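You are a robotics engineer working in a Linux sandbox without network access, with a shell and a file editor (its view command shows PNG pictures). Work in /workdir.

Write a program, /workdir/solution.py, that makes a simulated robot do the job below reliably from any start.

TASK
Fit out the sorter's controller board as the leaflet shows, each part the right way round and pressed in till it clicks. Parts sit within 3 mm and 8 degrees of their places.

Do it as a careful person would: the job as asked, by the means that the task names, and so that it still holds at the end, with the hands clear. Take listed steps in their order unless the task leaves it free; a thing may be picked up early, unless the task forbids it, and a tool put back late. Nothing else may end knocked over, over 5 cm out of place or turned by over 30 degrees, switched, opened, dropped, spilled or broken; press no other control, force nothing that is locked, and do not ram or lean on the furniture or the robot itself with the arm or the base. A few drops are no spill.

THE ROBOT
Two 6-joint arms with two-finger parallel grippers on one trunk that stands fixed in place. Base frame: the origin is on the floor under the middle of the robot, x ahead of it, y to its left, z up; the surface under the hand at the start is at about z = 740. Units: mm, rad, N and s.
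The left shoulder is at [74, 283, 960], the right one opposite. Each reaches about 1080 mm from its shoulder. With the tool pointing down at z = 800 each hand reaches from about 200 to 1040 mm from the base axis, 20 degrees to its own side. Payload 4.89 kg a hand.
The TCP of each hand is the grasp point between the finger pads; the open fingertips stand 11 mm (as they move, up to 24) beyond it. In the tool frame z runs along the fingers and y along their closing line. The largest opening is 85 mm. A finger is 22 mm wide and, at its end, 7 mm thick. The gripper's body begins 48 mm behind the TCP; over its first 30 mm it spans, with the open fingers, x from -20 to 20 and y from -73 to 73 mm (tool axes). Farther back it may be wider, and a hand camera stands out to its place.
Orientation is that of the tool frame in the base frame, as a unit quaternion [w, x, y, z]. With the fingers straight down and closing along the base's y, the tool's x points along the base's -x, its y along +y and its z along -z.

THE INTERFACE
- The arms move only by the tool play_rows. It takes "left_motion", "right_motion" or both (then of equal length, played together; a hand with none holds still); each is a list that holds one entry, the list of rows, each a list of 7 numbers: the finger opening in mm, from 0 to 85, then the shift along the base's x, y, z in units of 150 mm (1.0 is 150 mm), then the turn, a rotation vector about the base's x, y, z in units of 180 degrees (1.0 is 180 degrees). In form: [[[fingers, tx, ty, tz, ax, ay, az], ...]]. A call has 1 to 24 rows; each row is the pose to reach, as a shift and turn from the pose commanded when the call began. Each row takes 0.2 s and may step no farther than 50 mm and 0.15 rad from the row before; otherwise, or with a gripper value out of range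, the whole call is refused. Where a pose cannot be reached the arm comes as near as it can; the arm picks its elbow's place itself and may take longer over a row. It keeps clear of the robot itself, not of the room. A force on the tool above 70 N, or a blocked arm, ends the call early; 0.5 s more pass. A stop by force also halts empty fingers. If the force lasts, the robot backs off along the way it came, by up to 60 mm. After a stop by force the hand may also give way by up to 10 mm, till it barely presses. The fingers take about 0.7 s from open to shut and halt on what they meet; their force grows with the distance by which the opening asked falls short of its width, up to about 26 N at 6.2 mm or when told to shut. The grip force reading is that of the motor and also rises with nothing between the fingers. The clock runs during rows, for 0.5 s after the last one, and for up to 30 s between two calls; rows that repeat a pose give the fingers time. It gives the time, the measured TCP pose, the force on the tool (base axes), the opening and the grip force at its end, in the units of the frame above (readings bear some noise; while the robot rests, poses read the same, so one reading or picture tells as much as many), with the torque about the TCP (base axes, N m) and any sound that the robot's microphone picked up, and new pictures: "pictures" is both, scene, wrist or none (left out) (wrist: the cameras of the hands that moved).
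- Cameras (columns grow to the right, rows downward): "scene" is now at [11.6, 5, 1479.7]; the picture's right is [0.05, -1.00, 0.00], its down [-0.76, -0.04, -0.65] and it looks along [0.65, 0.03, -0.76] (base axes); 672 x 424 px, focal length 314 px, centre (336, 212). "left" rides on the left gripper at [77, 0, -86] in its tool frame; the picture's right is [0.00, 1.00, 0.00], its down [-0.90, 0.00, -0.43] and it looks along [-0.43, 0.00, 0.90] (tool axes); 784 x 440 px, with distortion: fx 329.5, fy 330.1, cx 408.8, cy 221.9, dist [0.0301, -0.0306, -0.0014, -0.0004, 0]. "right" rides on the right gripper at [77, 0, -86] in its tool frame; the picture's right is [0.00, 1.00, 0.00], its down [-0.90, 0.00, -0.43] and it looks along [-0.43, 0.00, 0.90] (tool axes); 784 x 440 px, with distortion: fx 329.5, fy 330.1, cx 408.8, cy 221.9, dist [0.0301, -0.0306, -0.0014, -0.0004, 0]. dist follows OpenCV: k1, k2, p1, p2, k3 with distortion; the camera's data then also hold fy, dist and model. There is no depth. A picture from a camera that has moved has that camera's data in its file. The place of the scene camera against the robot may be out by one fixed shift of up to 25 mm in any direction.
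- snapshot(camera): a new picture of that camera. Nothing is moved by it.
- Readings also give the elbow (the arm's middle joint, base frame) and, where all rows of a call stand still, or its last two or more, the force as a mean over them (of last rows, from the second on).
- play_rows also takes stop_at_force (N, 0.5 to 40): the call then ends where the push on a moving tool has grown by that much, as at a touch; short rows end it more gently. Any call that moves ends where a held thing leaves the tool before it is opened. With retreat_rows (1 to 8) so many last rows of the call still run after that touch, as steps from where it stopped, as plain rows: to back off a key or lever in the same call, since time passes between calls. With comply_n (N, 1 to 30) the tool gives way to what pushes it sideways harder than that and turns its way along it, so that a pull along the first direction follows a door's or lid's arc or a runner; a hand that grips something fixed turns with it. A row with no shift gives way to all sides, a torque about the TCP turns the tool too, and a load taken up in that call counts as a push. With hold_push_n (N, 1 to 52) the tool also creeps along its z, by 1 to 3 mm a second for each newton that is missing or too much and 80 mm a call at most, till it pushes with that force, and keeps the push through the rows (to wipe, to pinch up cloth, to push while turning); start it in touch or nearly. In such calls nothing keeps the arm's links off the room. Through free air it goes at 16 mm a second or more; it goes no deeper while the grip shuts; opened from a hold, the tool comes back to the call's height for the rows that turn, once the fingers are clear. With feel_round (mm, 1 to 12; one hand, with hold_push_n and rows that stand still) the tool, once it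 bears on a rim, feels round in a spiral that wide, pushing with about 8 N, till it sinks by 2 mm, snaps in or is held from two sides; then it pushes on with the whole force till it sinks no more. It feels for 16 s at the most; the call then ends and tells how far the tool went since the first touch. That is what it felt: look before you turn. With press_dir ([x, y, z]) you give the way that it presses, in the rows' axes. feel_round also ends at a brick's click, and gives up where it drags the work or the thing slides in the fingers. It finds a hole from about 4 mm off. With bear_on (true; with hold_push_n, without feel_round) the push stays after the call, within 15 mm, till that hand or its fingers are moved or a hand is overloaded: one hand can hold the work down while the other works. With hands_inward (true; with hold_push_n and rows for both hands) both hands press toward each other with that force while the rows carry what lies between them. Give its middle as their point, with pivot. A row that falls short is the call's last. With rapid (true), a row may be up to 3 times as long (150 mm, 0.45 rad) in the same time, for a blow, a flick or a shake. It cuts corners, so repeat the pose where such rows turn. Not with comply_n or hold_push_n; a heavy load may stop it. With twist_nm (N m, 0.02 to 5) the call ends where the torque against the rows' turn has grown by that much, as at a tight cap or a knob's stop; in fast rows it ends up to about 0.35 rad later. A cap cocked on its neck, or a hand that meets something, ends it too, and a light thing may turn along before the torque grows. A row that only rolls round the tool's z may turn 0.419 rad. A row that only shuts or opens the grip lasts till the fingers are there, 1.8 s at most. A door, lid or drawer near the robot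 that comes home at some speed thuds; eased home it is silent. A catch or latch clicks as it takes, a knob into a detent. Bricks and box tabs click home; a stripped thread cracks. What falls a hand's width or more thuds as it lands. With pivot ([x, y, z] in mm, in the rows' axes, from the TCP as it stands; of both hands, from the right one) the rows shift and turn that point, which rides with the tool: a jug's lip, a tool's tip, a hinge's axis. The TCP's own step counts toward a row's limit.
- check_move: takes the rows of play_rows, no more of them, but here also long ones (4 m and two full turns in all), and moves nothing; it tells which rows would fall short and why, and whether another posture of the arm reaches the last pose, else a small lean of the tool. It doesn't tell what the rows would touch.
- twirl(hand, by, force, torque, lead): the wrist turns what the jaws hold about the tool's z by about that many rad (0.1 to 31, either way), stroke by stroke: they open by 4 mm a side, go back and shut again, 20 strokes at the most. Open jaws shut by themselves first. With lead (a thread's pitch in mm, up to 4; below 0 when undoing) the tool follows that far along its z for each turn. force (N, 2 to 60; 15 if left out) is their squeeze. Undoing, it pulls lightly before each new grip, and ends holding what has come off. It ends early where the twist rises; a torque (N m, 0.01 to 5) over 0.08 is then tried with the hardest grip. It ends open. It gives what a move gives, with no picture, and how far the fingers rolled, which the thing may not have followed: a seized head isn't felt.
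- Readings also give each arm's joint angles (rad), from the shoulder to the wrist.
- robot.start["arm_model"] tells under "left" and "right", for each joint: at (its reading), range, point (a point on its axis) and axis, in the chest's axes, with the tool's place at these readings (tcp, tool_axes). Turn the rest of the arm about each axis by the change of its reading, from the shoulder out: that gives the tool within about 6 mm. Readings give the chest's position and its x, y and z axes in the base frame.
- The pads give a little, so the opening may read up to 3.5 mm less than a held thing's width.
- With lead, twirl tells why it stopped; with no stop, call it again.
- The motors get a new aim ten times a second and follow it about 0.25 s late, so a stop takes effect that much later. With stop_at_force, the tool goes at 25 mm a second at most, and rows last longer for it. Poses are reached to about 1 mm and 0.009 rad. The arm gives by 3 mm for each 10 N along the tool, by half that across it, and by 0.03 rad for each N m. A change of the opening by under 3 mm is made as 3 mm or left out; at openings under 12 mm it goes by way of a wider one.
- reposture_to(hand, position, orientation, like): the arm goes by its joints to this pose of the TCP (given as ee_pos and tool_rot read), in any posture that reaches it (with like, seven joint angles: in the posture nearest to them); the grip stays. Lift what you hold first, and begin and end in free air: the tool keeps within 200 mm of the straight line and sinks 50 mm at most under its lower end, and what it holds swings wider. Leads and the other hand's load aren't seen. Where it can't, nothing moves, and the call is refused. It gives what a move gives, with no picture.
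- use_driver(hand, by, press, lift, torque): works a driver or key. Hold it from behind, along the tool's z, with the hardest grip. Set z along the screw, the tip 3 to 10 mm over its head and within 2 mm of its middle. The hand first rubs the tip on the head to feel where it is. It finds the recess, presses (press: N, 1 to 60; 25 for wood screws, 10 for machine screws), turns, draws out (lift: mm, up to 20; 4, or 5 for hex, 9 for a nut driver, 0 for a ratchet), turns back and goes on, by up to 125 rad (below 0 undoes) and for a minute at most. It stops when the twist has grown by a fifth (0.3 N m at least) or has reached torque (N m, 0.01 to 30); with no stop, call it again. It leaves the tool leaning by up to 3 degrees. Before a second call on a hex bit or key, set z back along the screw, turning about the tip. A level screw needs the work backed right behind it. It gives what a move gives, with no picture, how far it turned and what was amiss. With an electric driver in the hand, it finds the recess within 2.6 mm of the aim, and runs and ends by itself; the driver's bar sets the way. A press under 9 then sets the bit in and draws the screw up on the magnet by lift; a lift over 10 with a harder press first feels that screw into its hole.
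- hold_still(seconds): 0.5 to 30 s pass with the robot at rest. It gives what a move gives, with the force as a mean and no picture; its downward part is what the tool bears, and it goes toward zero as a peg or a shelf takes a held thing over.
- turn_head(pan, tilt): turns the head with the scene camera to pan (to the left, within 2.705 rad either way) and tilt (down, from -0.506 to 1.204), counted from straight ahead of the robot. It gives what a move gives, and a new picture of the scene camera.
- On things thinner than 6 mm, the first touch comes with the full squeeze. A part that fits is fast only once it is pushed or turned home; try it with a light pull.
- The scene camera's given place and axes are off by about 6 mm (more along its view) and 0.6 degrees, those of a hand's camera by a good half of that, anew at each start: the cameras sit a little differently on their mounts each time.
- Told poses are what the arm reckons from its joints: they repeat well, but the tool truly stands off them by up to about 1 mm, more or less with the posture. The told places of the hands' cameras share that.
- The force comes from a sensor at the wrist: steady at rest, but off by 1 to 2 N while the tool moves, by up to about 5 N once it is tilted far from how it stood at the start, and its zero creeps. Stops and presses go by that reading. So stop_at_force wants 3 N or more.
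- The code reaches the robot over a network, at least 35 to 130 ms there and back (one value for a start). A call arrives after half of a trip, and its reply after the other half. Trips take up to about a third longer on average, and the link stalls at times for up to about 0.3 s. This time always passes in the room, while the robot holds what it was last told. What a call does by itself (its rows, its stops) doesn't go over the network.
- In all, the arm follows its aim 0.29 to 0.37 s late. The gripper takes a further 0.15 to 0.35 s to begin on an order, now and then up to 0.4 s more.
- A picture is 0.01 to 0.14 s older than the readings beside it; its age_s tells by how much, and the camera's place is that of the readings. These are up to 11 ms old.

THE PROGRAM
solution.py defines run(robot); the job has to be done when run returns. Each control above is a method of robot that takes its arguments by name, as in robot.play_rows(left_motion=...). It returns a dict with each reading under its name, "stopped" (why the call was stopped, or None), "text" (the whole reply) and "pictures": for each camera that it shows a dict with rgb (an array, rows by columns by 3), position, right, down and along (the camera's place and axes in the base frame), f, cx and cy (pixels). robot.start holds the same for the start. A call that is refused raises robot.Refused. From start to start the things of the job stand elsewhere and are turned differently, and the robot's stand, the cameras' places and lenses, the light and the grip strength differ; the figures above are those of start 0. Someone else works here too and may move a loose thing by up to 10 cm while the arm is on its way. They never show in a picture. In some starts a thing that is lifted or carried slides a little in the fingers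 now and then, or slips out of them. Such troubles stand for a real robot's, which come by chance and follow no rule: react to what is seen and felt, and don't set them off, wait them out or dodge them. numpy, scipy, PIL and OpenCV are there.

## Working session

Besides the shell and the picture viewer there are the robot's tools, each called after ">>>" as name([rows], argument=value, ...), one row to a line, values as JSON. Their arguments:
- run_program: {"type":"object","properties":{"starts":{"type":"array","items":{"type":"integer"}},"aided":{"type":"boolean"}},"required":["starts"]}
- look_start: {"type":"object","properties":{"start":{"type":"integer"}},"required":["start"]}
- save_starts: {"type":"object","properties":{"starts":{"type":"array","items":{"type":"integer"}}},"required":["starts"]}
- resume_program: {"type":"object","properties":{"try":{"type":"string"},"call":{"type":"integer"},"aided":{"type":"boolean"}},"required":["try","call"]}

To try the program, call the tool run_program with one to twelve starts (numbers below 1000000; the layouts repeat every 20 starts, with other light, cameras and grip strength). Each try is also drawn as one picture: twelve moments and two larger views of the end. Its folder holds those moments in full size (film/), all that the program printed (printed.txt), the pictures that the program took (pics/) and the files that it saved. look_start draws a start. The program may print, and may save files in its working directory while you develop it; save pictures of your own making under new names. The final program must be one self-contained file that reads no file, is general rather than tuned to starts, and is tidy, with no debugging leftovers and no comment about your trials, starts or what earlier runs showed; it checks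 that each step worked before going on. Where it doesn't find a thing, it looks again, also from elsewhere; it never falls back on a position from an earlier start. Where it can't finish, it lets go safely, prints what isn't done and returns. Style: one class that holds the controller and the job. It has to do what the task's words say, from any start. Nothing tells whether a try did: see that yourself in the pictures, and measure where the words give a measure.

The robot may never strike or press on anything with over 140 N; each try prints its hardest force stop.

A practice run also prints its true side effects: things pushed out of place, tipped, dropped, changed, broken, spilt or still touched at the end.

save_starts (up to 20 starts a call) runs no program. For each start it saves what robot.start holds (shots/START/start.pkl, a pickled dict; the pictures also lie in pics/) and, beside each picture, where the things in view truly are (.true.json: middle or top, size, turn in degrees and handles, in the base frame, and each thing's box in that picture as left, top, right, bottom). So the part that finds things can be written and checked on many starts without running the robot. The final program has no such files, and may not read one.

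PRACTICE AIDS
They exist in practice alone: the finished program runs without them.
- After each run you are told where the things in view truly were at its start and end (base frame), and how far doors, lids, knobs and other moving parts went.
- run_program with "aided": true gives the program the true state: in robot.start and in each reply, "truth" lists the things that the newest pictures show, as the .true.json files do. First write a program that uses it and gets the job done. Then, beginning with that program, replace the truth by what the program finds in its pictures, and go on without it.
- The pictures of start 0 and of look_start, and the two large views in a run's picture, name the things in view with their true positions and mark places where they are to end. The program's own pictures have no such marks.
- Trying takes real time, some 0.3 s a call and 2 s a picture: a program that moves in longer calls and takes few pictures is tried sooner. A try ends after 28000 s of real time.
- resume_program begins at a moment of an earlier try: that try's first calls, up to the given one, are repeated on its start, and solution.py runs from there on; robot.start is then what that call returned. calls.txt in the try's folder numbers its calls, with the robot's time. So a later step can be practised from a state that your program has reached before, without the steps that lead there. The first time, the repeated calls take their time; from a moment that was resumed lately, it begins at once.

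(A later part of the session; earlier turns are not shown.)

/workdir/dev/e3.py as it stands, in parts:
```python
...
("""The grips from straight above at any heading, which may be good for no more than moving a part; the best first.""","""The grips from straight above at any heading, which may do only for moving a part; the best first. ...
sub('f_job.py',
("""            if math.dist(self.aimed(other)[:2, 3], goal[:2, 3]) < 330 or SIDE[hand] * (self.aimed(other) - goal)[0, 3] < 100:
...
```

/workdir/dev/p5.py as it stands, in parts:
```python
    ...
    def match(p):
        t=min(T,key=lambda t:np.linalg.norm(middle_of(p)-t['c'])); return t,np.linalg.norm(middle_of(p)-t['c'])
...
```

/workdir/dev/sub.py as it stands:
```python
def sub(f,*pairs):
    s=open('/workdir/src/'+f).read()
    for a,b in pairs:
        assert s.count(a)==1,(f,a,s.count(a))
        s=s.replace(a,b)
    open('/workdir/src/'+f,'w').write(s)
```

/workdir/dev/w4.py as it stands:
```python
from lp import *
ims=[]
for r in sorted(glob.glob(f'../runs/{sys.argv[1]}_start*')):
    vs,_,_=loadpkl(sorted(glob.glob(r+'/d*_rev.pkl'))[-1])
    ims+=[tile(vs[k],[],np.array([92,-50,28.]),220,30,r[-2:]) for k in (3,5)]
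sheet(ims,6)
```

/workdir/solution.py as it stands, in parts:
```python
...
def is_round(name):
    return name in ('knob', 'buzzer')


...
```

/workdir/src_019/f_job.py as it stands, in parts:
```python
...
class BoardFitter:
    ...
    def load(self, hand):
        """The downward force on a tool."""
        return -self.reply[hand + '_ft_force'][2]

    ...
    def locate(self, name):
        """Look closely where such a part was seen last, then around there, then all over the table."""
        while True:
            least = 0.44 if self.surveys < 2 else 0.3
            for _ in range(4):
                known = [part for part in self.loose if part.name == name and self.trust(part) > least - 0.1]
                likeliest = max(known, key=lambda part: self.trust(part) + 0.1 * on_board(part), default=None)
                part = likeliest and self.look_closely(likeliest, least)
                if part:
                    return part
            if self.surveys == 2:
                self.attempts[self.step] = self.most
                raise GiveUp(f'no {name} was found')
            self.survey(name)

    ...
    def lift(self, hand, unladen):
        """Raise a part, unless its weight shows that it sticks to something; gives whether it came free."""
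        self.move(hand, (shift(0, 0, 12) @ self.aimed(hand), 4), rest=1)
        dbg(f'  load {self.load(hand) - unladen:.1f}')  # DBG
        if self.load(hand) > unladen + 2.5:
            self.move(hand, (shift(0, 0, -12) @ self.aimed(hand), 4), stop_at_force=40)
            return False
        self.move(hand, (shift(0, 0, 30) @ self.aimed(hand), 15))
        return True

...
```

View /workdir/pics/a.png

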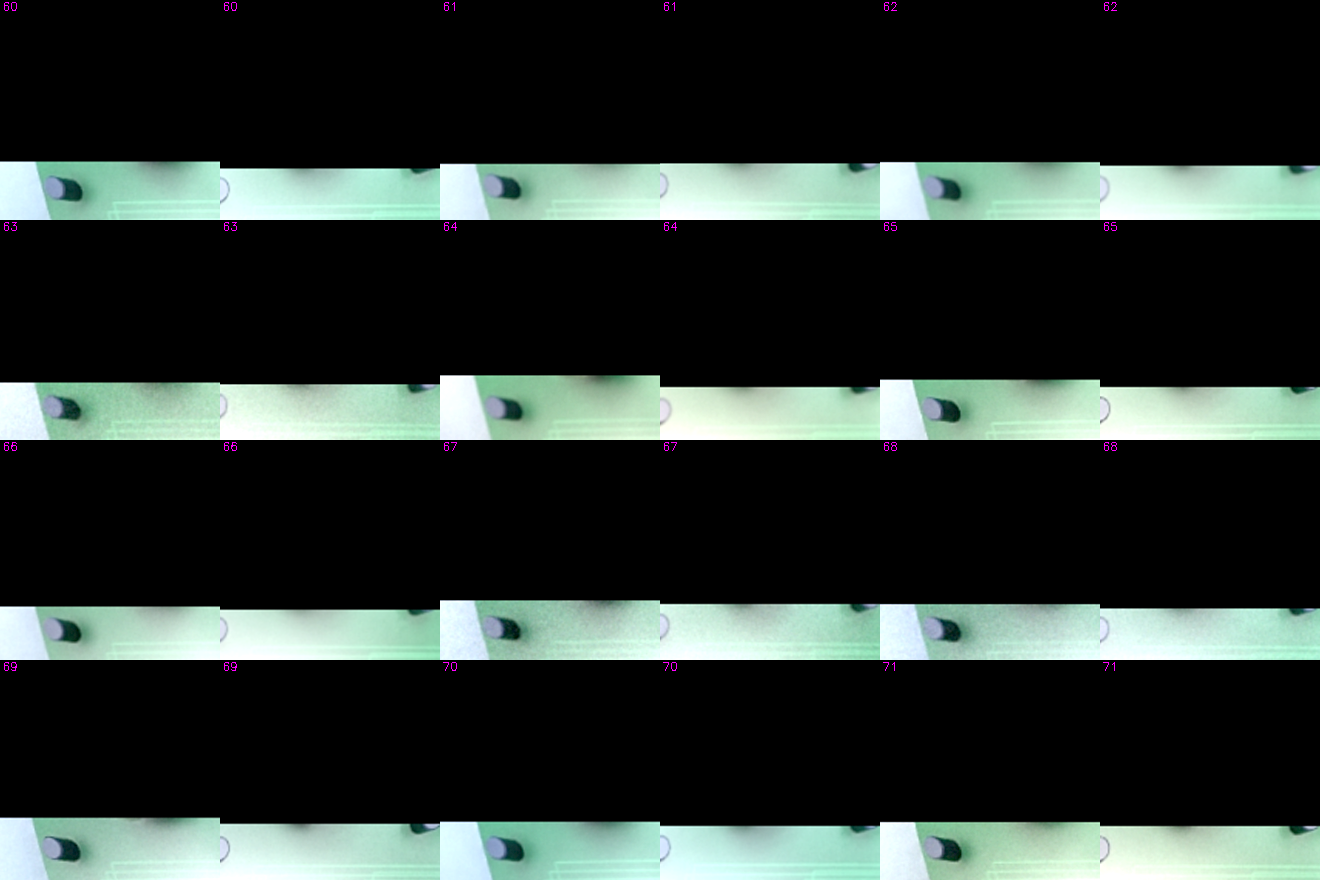

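```bash
cd /workdir/dev && sed -i 's/for k in (3,5)\]/for k in [k for k in range(6) if shows(vs[k],np.array([[92,-65,38.],[92,-40,14.]])).all()][-2:]]/' w4.py && OMP_NUM_THREADS=1 python w4.py 019
```

```text
(no output)
```

View /workdir/pics/a.png

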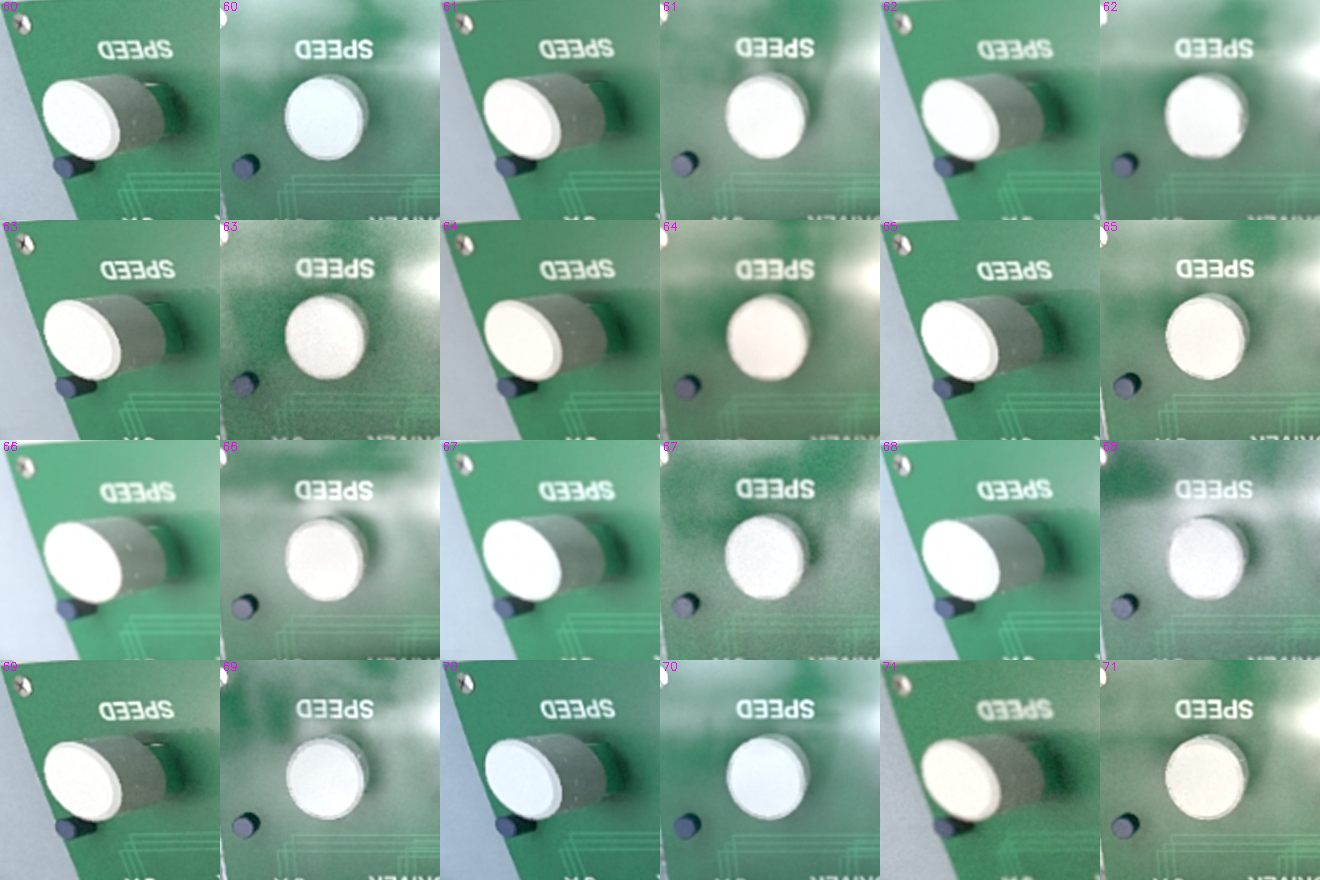

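```bash
cd /workdir && grep -l BUG runs/019_*/log.txt; grep -c "thud" runs/019_*/log.txt | tr '\n' ' '; grep -h "pop\|  home\|did not come free" runs/019_*/log.txt | head; echo; grep -A14 "long plug has moved" runs/019_start61/log.txt | grep -v "^      " | cut -c1-230; echo ---; for s in 60 64 66 70; do grep -B7 "lies badly" runs/019_start$s/log.txt | grep -v "^      " | grep "plan\|grasp\|held" | cut -c1-150; done; echo ---; for s in 60 64 66 67; do grep -B7 "did not get the" runs/019_start$s/log.txt | grep "up \|plan \|grasp\|down\|pre" | cut -c1-130; done; grep -h "^  load" runs/019_*/log.txt | awk '{print $2}' | sort -n | awk '{a[NR]=$1} END {print NR, a[1], a[int(NR/2)], a[NR-3],a[NR-2], a[NR-1], a[NR]}'
```

```text
runs/019_start60/log.txt:0 runs/019_start61/log.txt:0 runs/019_start62/log.txt:0 runs/019_start63/log.txt:0 runs/019_start64/log.txt:1 runs/019_start65/log.txt:0 runs/019_start66/log.txt:1 runs/019_start67/log.txt:0 runs/019_start68/log.txt:0 runs/019_start69/log.txt:0 runs/019_start70/log.txt:0 runs/019_start71/log.txt:0 
  !! the long plug has moved
== 12 long plug t=824
  near [278. -63.   7.] [('long plug', 0.75, [280.0, -33.0, 7.0])]
  up [-0.01  1.   -0.01]
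  plan hand over right hold 4.2 gap 35 tips [ 0.  -4.5 -5.8] [ 0.   -1.    0.01] (np.float64(5.1), array([-0. , -0. ,  8.3]))
  pre 0.82 [-0.2 -0.  -0.2]
  down arrived True short 0.4 room 2.1 F [-1.0, 0.3, 1.0]
  grasp right width 25.2 / 25.4 F [-1.0, -0.2, 0.9]
  load 1.3
  held right long plug q 0.50 moved [ 0.   0.7 -0.8  0.6 -0.   0. ]
  take [-0.  -0.   8.3] [-0.6  0.3  0.1]
  grasp left width 13.2 / 13.0 F [1.2, 2.0, 0.6]
---
  grasp left width 24.0 / 23.8 F [-0.1, -0.2, 0.4]
  held left blue relay q 0.79 moved [-0.   0.5  0.7 -3.8 -0.   0. ]
  grasp left width 19.2 / 19.0 F [0.1, 1.3, 0.3]
  held left yellow fuse q 0.82 moved [-0.  -1.2 -0.5 -4.6  0.  -0. ]
  grasp left width 24.0 / 23.8 F [-2.1, 2.0, 0.9]
  held left orange relay q 0.65 moved [ -0.    1.   22.8 176.4  -0.    0. ]
  grasp left width 24.1 / 23.8 F [-0.2, -0.1, -0.2]
  held left blue relay q 0.81 moved [  -0.     0.1   23.1 -179.6   -0.     0. ]
---
  plan lay down right hold 0.9 gap 32 tips [-10.  -2.   4.] [-0.02 -1.   -0.06] False
  pre 0.84 [-0.2 -0.1 -0. ]
  down arrived False short -1.4 room 0.5 F [-0.1, 0.9, 1.0]
  grasp right width 0.0 / 22.1 F [-0.6, 0.7, 1.6]
  up [0.02 1.   0.02]
  plan hand over right hold 3.4 gap 25 tips [ 0.  -3.1 -8.9] [ 0.   -1.   -0.02] (np.float64(5.2), array([-0. , -0. ,  5.3]))
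  pre 0.75 [-0.  0. -0.]
  down arrived True short -0.3 room 3.1 F [-0.7, 0.2, 0.2]
  grasp right width 0.0 / 15.2 F [-0.7, 0.5, 0.1]
  up [0.01 1.   0.04]
  plan lay down left hold 1.4 gap 32 tips [-4.  -1.8  4. ] [-0.01 -1.   -0.04] False
  pre 0.74 [ 0.2 -0.1 -0.1]
  down arrived True short -1.1 room 0.9 F [-0.9, 0.7, 4.2]
  grasp left width 0.0 / 22.0 F [0.0, 0.3, 0.2]
  up [0.   1.   0.01]
  plan hand over left hold 2.7 gap 30 tips [ 0.  -5.6 -3.9] [ 0.   -0.97  0.25] (np.float64(4.3), array([0. , 0. , 6.3]))
  pre 0.39 [-0.1  0.1  0. ]
  down arrived True short 0.3 room 2.2 F [0.5, 0.3, 1.8]
  grasp left width 2.3 / 19.9 F [0.3, 0.4, 1.8]
247 -0.9 0.6 1.7 1.8 2.1 2.2
```

```bash
cd /workdir && grep -B4 -A8 "out of reach" runs/019_start61/log.txt | grep -v "^      " | cut -c1-260; echo; grep -h "survey\|wider" runs/019_*/log.txt | cut -c1-150; echo; for s in 64 66; do grep -A3 "thud" runs/019_start$s/log.txt | cut -c1-170; done; grep -B8 -A6 "short plug as planned" runs/019_start64/log.txt | grep "near" | cut -c1-200;  grep -B8 -A6 "knob as planned" runs/019_start67/log.txt | grep "near" | cut -c1-200
```

```text
  push [-0.5  0.7  0.5] F [-4.6, -2.3, 20.0] True
  seated 0.48
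== 15 knob t=1001
  !! a place to look at is out of reach
== 15 knob t=1001
  near [-424.   95.    4.] [('knob', 0.36, [-478.0, 124.0, 5.0]), ('buzzer', 0.36, [-464.0, 152.0, 2.0]), ('knob', 0.31, [-419.0, 80.0, 2.0]), ('knob', 0.29, [-411.0, 55.0, 2.0])]
  near [-478.  124.    5.] [('knob', 0.33, [-469.0, 119.0, 4.0])]
  survey [('knob', 0.79, [-12.0, 151.0, 9.0])]
  near [-12. 151.   9.] [('knob', 0.72, [-12.0, 151.0, 9.0])]

  wider [('orange relay', 0.79, [39.0, -138.0, 7.0])]
  survey [('knob', 0.79, [-12.0, 151.0, 9.0])]
  wider [('purple fuse', 0.65, [219.0, 66.0, 3.0])]
  wider [('purple fuse', 0.74, [103.0, -141.0, -5.0])]
  survey [('long plug', 0.59, [68.0, 157.0, 7.0]), ('long plug', 0.31, [-59.0, -56.0, 33.0])]
  wider [('display', 0.78, [-28.0, -32.0, 26.0])]
  wider [('red fuse', 0.65, [131.0, 96.0, 4.0])]
  survey [('purple fuse', 0.62, [168.0, -35.0, 3.0])]
  wider [('long plug', 0.68, [31.0, -138.0, -1.0]), ('long plug', 0.32, [-55.0, -62.0, 29.0])]
  survey [('short plug', 0.52, [268.0, -90.0, 7.0]), ('short plug', 0.29, [-101.0, -50.0, 30.0]), ('short plug', 0.27, [-15.0, -53.0, 28.0]), ('short 
  survey [('purple fuse', 0.73, [194.0, 25.0, 12.0])]
  wider [('processor', 0.64, [-81.0, -37.0, 29.0])]
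  wider [('blue relay', 0.84, [-68.0, -213.0, 4.0])]
  wider [('yellow fuse', 0.75, [-240.0, 54.0, 3.0])]
  wider []
  survey [('purple fuse', 0.62, [-29.0, -227.0, -5.0])]
  wider [('medium plug', 0.6, [43.0, -189.0, -1.0])]
  survey [('driver', 0.5, [-256.0, 29.0, 10.0]), ('driver', 0.28, [-505.0, 123.0, 7.0]), ('driver', 0.26, [173.0, 191.0, 7.0])]
  wider [('knob', 0.37, [-412.0, 61.0, 2.0]), ('knob', 0.37, [-419.0, 83.0, 2.0]), ('knob', 0.35, [-509.0, 161.0, 5.0]), ('knob', 0.35, [-433.0, 46.0,
  survey [('short plug', 0.72, [-331.0, -44.0, 7.0]), ('short plug', 0.3, [-56.0, -58.0, 43.0])]
  wider [('short plug', 0.81, [-253.0, -6.0, 7.0])]
  wider [('purple fuse', 0.8, [83.0, -154.0, -5.0])]

   stop stopped in row 16 (left hand): the held thing left the tool; the commanded pose is now the measured one heard thud
  SLIP at [ -30. -191.   96.] t 303.5
  !! the driver slipped out of the fingers
== 2 driver t=304
   stop stopped in row 3 (right hand): the held thing left the tool; the commanded pose is now the measured one heard thud
  SLIP at [  12. -190.  118.] t 418.2
  !! the blue relay slipped out of the fingers
== 4 blue relay t=418
  near [274. -36.   7.] [('short plug', 0.61, [275.0, -35.0, 7.0])]
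  near [275. -35.   7.] []
  near [268. -90.   7.] [('short plug', 0.6, [268.0, -89.0, 7.0])]
  near [-417.   77.    2.] [('knob', 0.45, [-411.0, 51.0, 3.0]), ('knob', 0.34, [-417.0, 75.0, 2.0]), ('knob', 0.32, [-433.0, 45.0, 5.0]), ('knob', 0.31, [-470.0, 132.0, 6.0])]
  near [195. -98.   9.] [('knob', 0.67, [195.0, -98.0, 9.0])]
```

```bash
cd /workdir && cat > dev/w5.py <<'E'
import glob,re,numpy as np,collections
good=collections.defaultdict(list); bad=[]
for f in sorted(glob.glob('/workdir/runs/01[569]_*/log.txt')):
    for seg in open(f).read().split('== ')[1:]:
        L=seg.split('\n'); name=re.match(r'\d+ (.*) t=',L[0])[1]
        k=[i for i,l in enumerate(L) if l.startswith('  up ')]
        if not k: continue
        near=[l for l in L[:k[0]] if l.startswith('  near')][-1]
        m=re.search(r"\('%s', (?:np.float\d+\()?([\d.]+)\)?, \[(.*?)\]"%name,near); q=float(m[1])
        lifted=any(l.startswith('  held') or l.startswith('  load') or 'STRESS' in l for l in L) or (any(l.startswith('  grasp') for l in L) and 'did not get' not in seg)
        if lifted: good[name.split()[-1]].append(q)
        if q<0.52: bad.append((f.split('/')[3][-3:],name,q,m[2],lifted,[l[:45] for l in L if '!!' in l][:1]))
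for n,v in good.items(): print(n,len(v),np.round(np.percentile(v,[0,2,10,50]),2))
for b in bad: print(*b)
E
python dev/w5.py | cut -c1-140
```

```text
display 29 [0.46 0.62 0.8  0.87]
processor 33 [0.58 0.62 0.66 0.77]
driver 63 [0.57 0.57 0.62 0.7 ]
relay 143 [0.64 0.7  0.74 0.79]
fuse 227 [0.45 0.54 0.66 0.77]
plug 146 [0.51 0.56 0.59 0.67]
knob 28 [0.55 0.57 0.62 0.68]
buzzer 32 [0.59 0.6  0.66 0.76]
127 red fuse 0.5 4.0, -9.0, 26.0 False []
127 red fuse 0.45 3.0, -9.0, 26.0 False []
127 red fuse 0.4 3.0, -10.0, 29.0 False ['  !! the fingers did not get the red fuse as ']
127 red fuse 0.44 3.0, -9.0, 26.0 False ['  !! the fingers have no room at the red fuse']
128 driver 0.41 31.0, 4.0, 36.0 False ['  !! the fingers did not get the driver as pl']
128 driver 0.33 31.0, 5.0, 36.0 False ['  !! the fingers did not get the driver as pl']
128 purple fuse 0.46 67.0, -250.0, 3.0 True []
128 purple fuse 0.5 70.0, -229.0, 2.0 True []
128 medium plug 0.51 37.0, -66.0, 22.0 True []
134 buzzer 0.35 -443.0, 140.0, 1.0 False ['  !! the buzzer has moved']
134 buzzer 0.32 -439.0, 135.0, 1.0 False ['  !! something is in the way at the buzzer']
134 buzzer 0.48 -450.0, 137.0, 8.0 False ['  !! the fingers did not get the buzzer as pl']
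134 buzzer 0.38 -448.0, 140.0, 3.0 False ['  !! the buzzer has moved']
138 knob 0.31 -483.0, 214.0, 3.0 False ['  !! the knob has moved']
138 knob 0.5 -411.0, 55.0, 5.0 False ['  !! the knob has moved']
138 knob 0.44 -414.0, 120.0, 4.0 False ['  !! the knob has moved']
138 knob 0.39 413.0, -50.0, 3.0 False ['  !! the knob has moved']
138 knob 0.35 417.0, -88.0, 4.0 False ['  !! the knob has moved']
138 knob 0.35 419.0, 68.0, 4.0 False ['  !! the fingers did not get the knob as plan']
138 knob 0.45 -411.0, 54.0, 4.0 False ['  !! the knob has moved']
139 yellow fuse 0.46 359.0, 157.0, 4.0 False ['  !! something is in the way at the yellow fu']
139 yellow fuse 0.48 360.0, 157.0, 3.0 False ['  !! the fingers did not get the yellow fuse ']
139 buzzer 0.36 -457.0, 195.0, 2.0 False ['  !! the buzzer has moved']
102 purple fuse 0.45 71.0, -162.0, 2.0 True ['  !! dropped on purpose']
t63 display 0.46 -33.0, 1.0, 33.0 True []
t67 knob 0.45 -411.0, 51.0, 3.0 False ['  !! the fingers did not get the knob as plan']
```

```bash
cd /workdir/dev && cat > e4.py <<'E'
from sub import sub
sub('f_job.py',
("""        \"\"\"Look closely where such a part was seen last, then around there, then all over the table.\"\"\"
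        while True:
            least = 0.44 if self.surveys < 2 else 0.3
""","""        \"\"\"Look closely where such a part was seen last, then around there, then all over the table.

        The round parts, having neither colour nor corners, are more easily mistaken.\"\"\"
        while True:
            least = 0.3 if self.surveys == 2 else 0.52 if is_round(name) else 0.44
"""),
("if self.load(hand) > unladen + 2.5:","if self.load(hand) > unladen + 4:"))
E
python e4.py && cd .. && python dev/build.py final && grep -n "DBG\|dbg(\|show(\|ONLY\|pickle\|open(" solution.py; tail -8 solution.py; wc -l solution.py; python -c "import ast;ast.parse(open('solution.py').read())"
```

```text
        self.recover()
        with contextlib.suppress(GiveUp):
            self.travel({hand: self.home(hand) for hand in HANDS})
        print('Not fitted: ' + ', '.join(self.wanted()) if self.wanted() else 'All parts are fitted.')


def run(robot):
    BoardFitter(robot).run()
2135 solution.py
```

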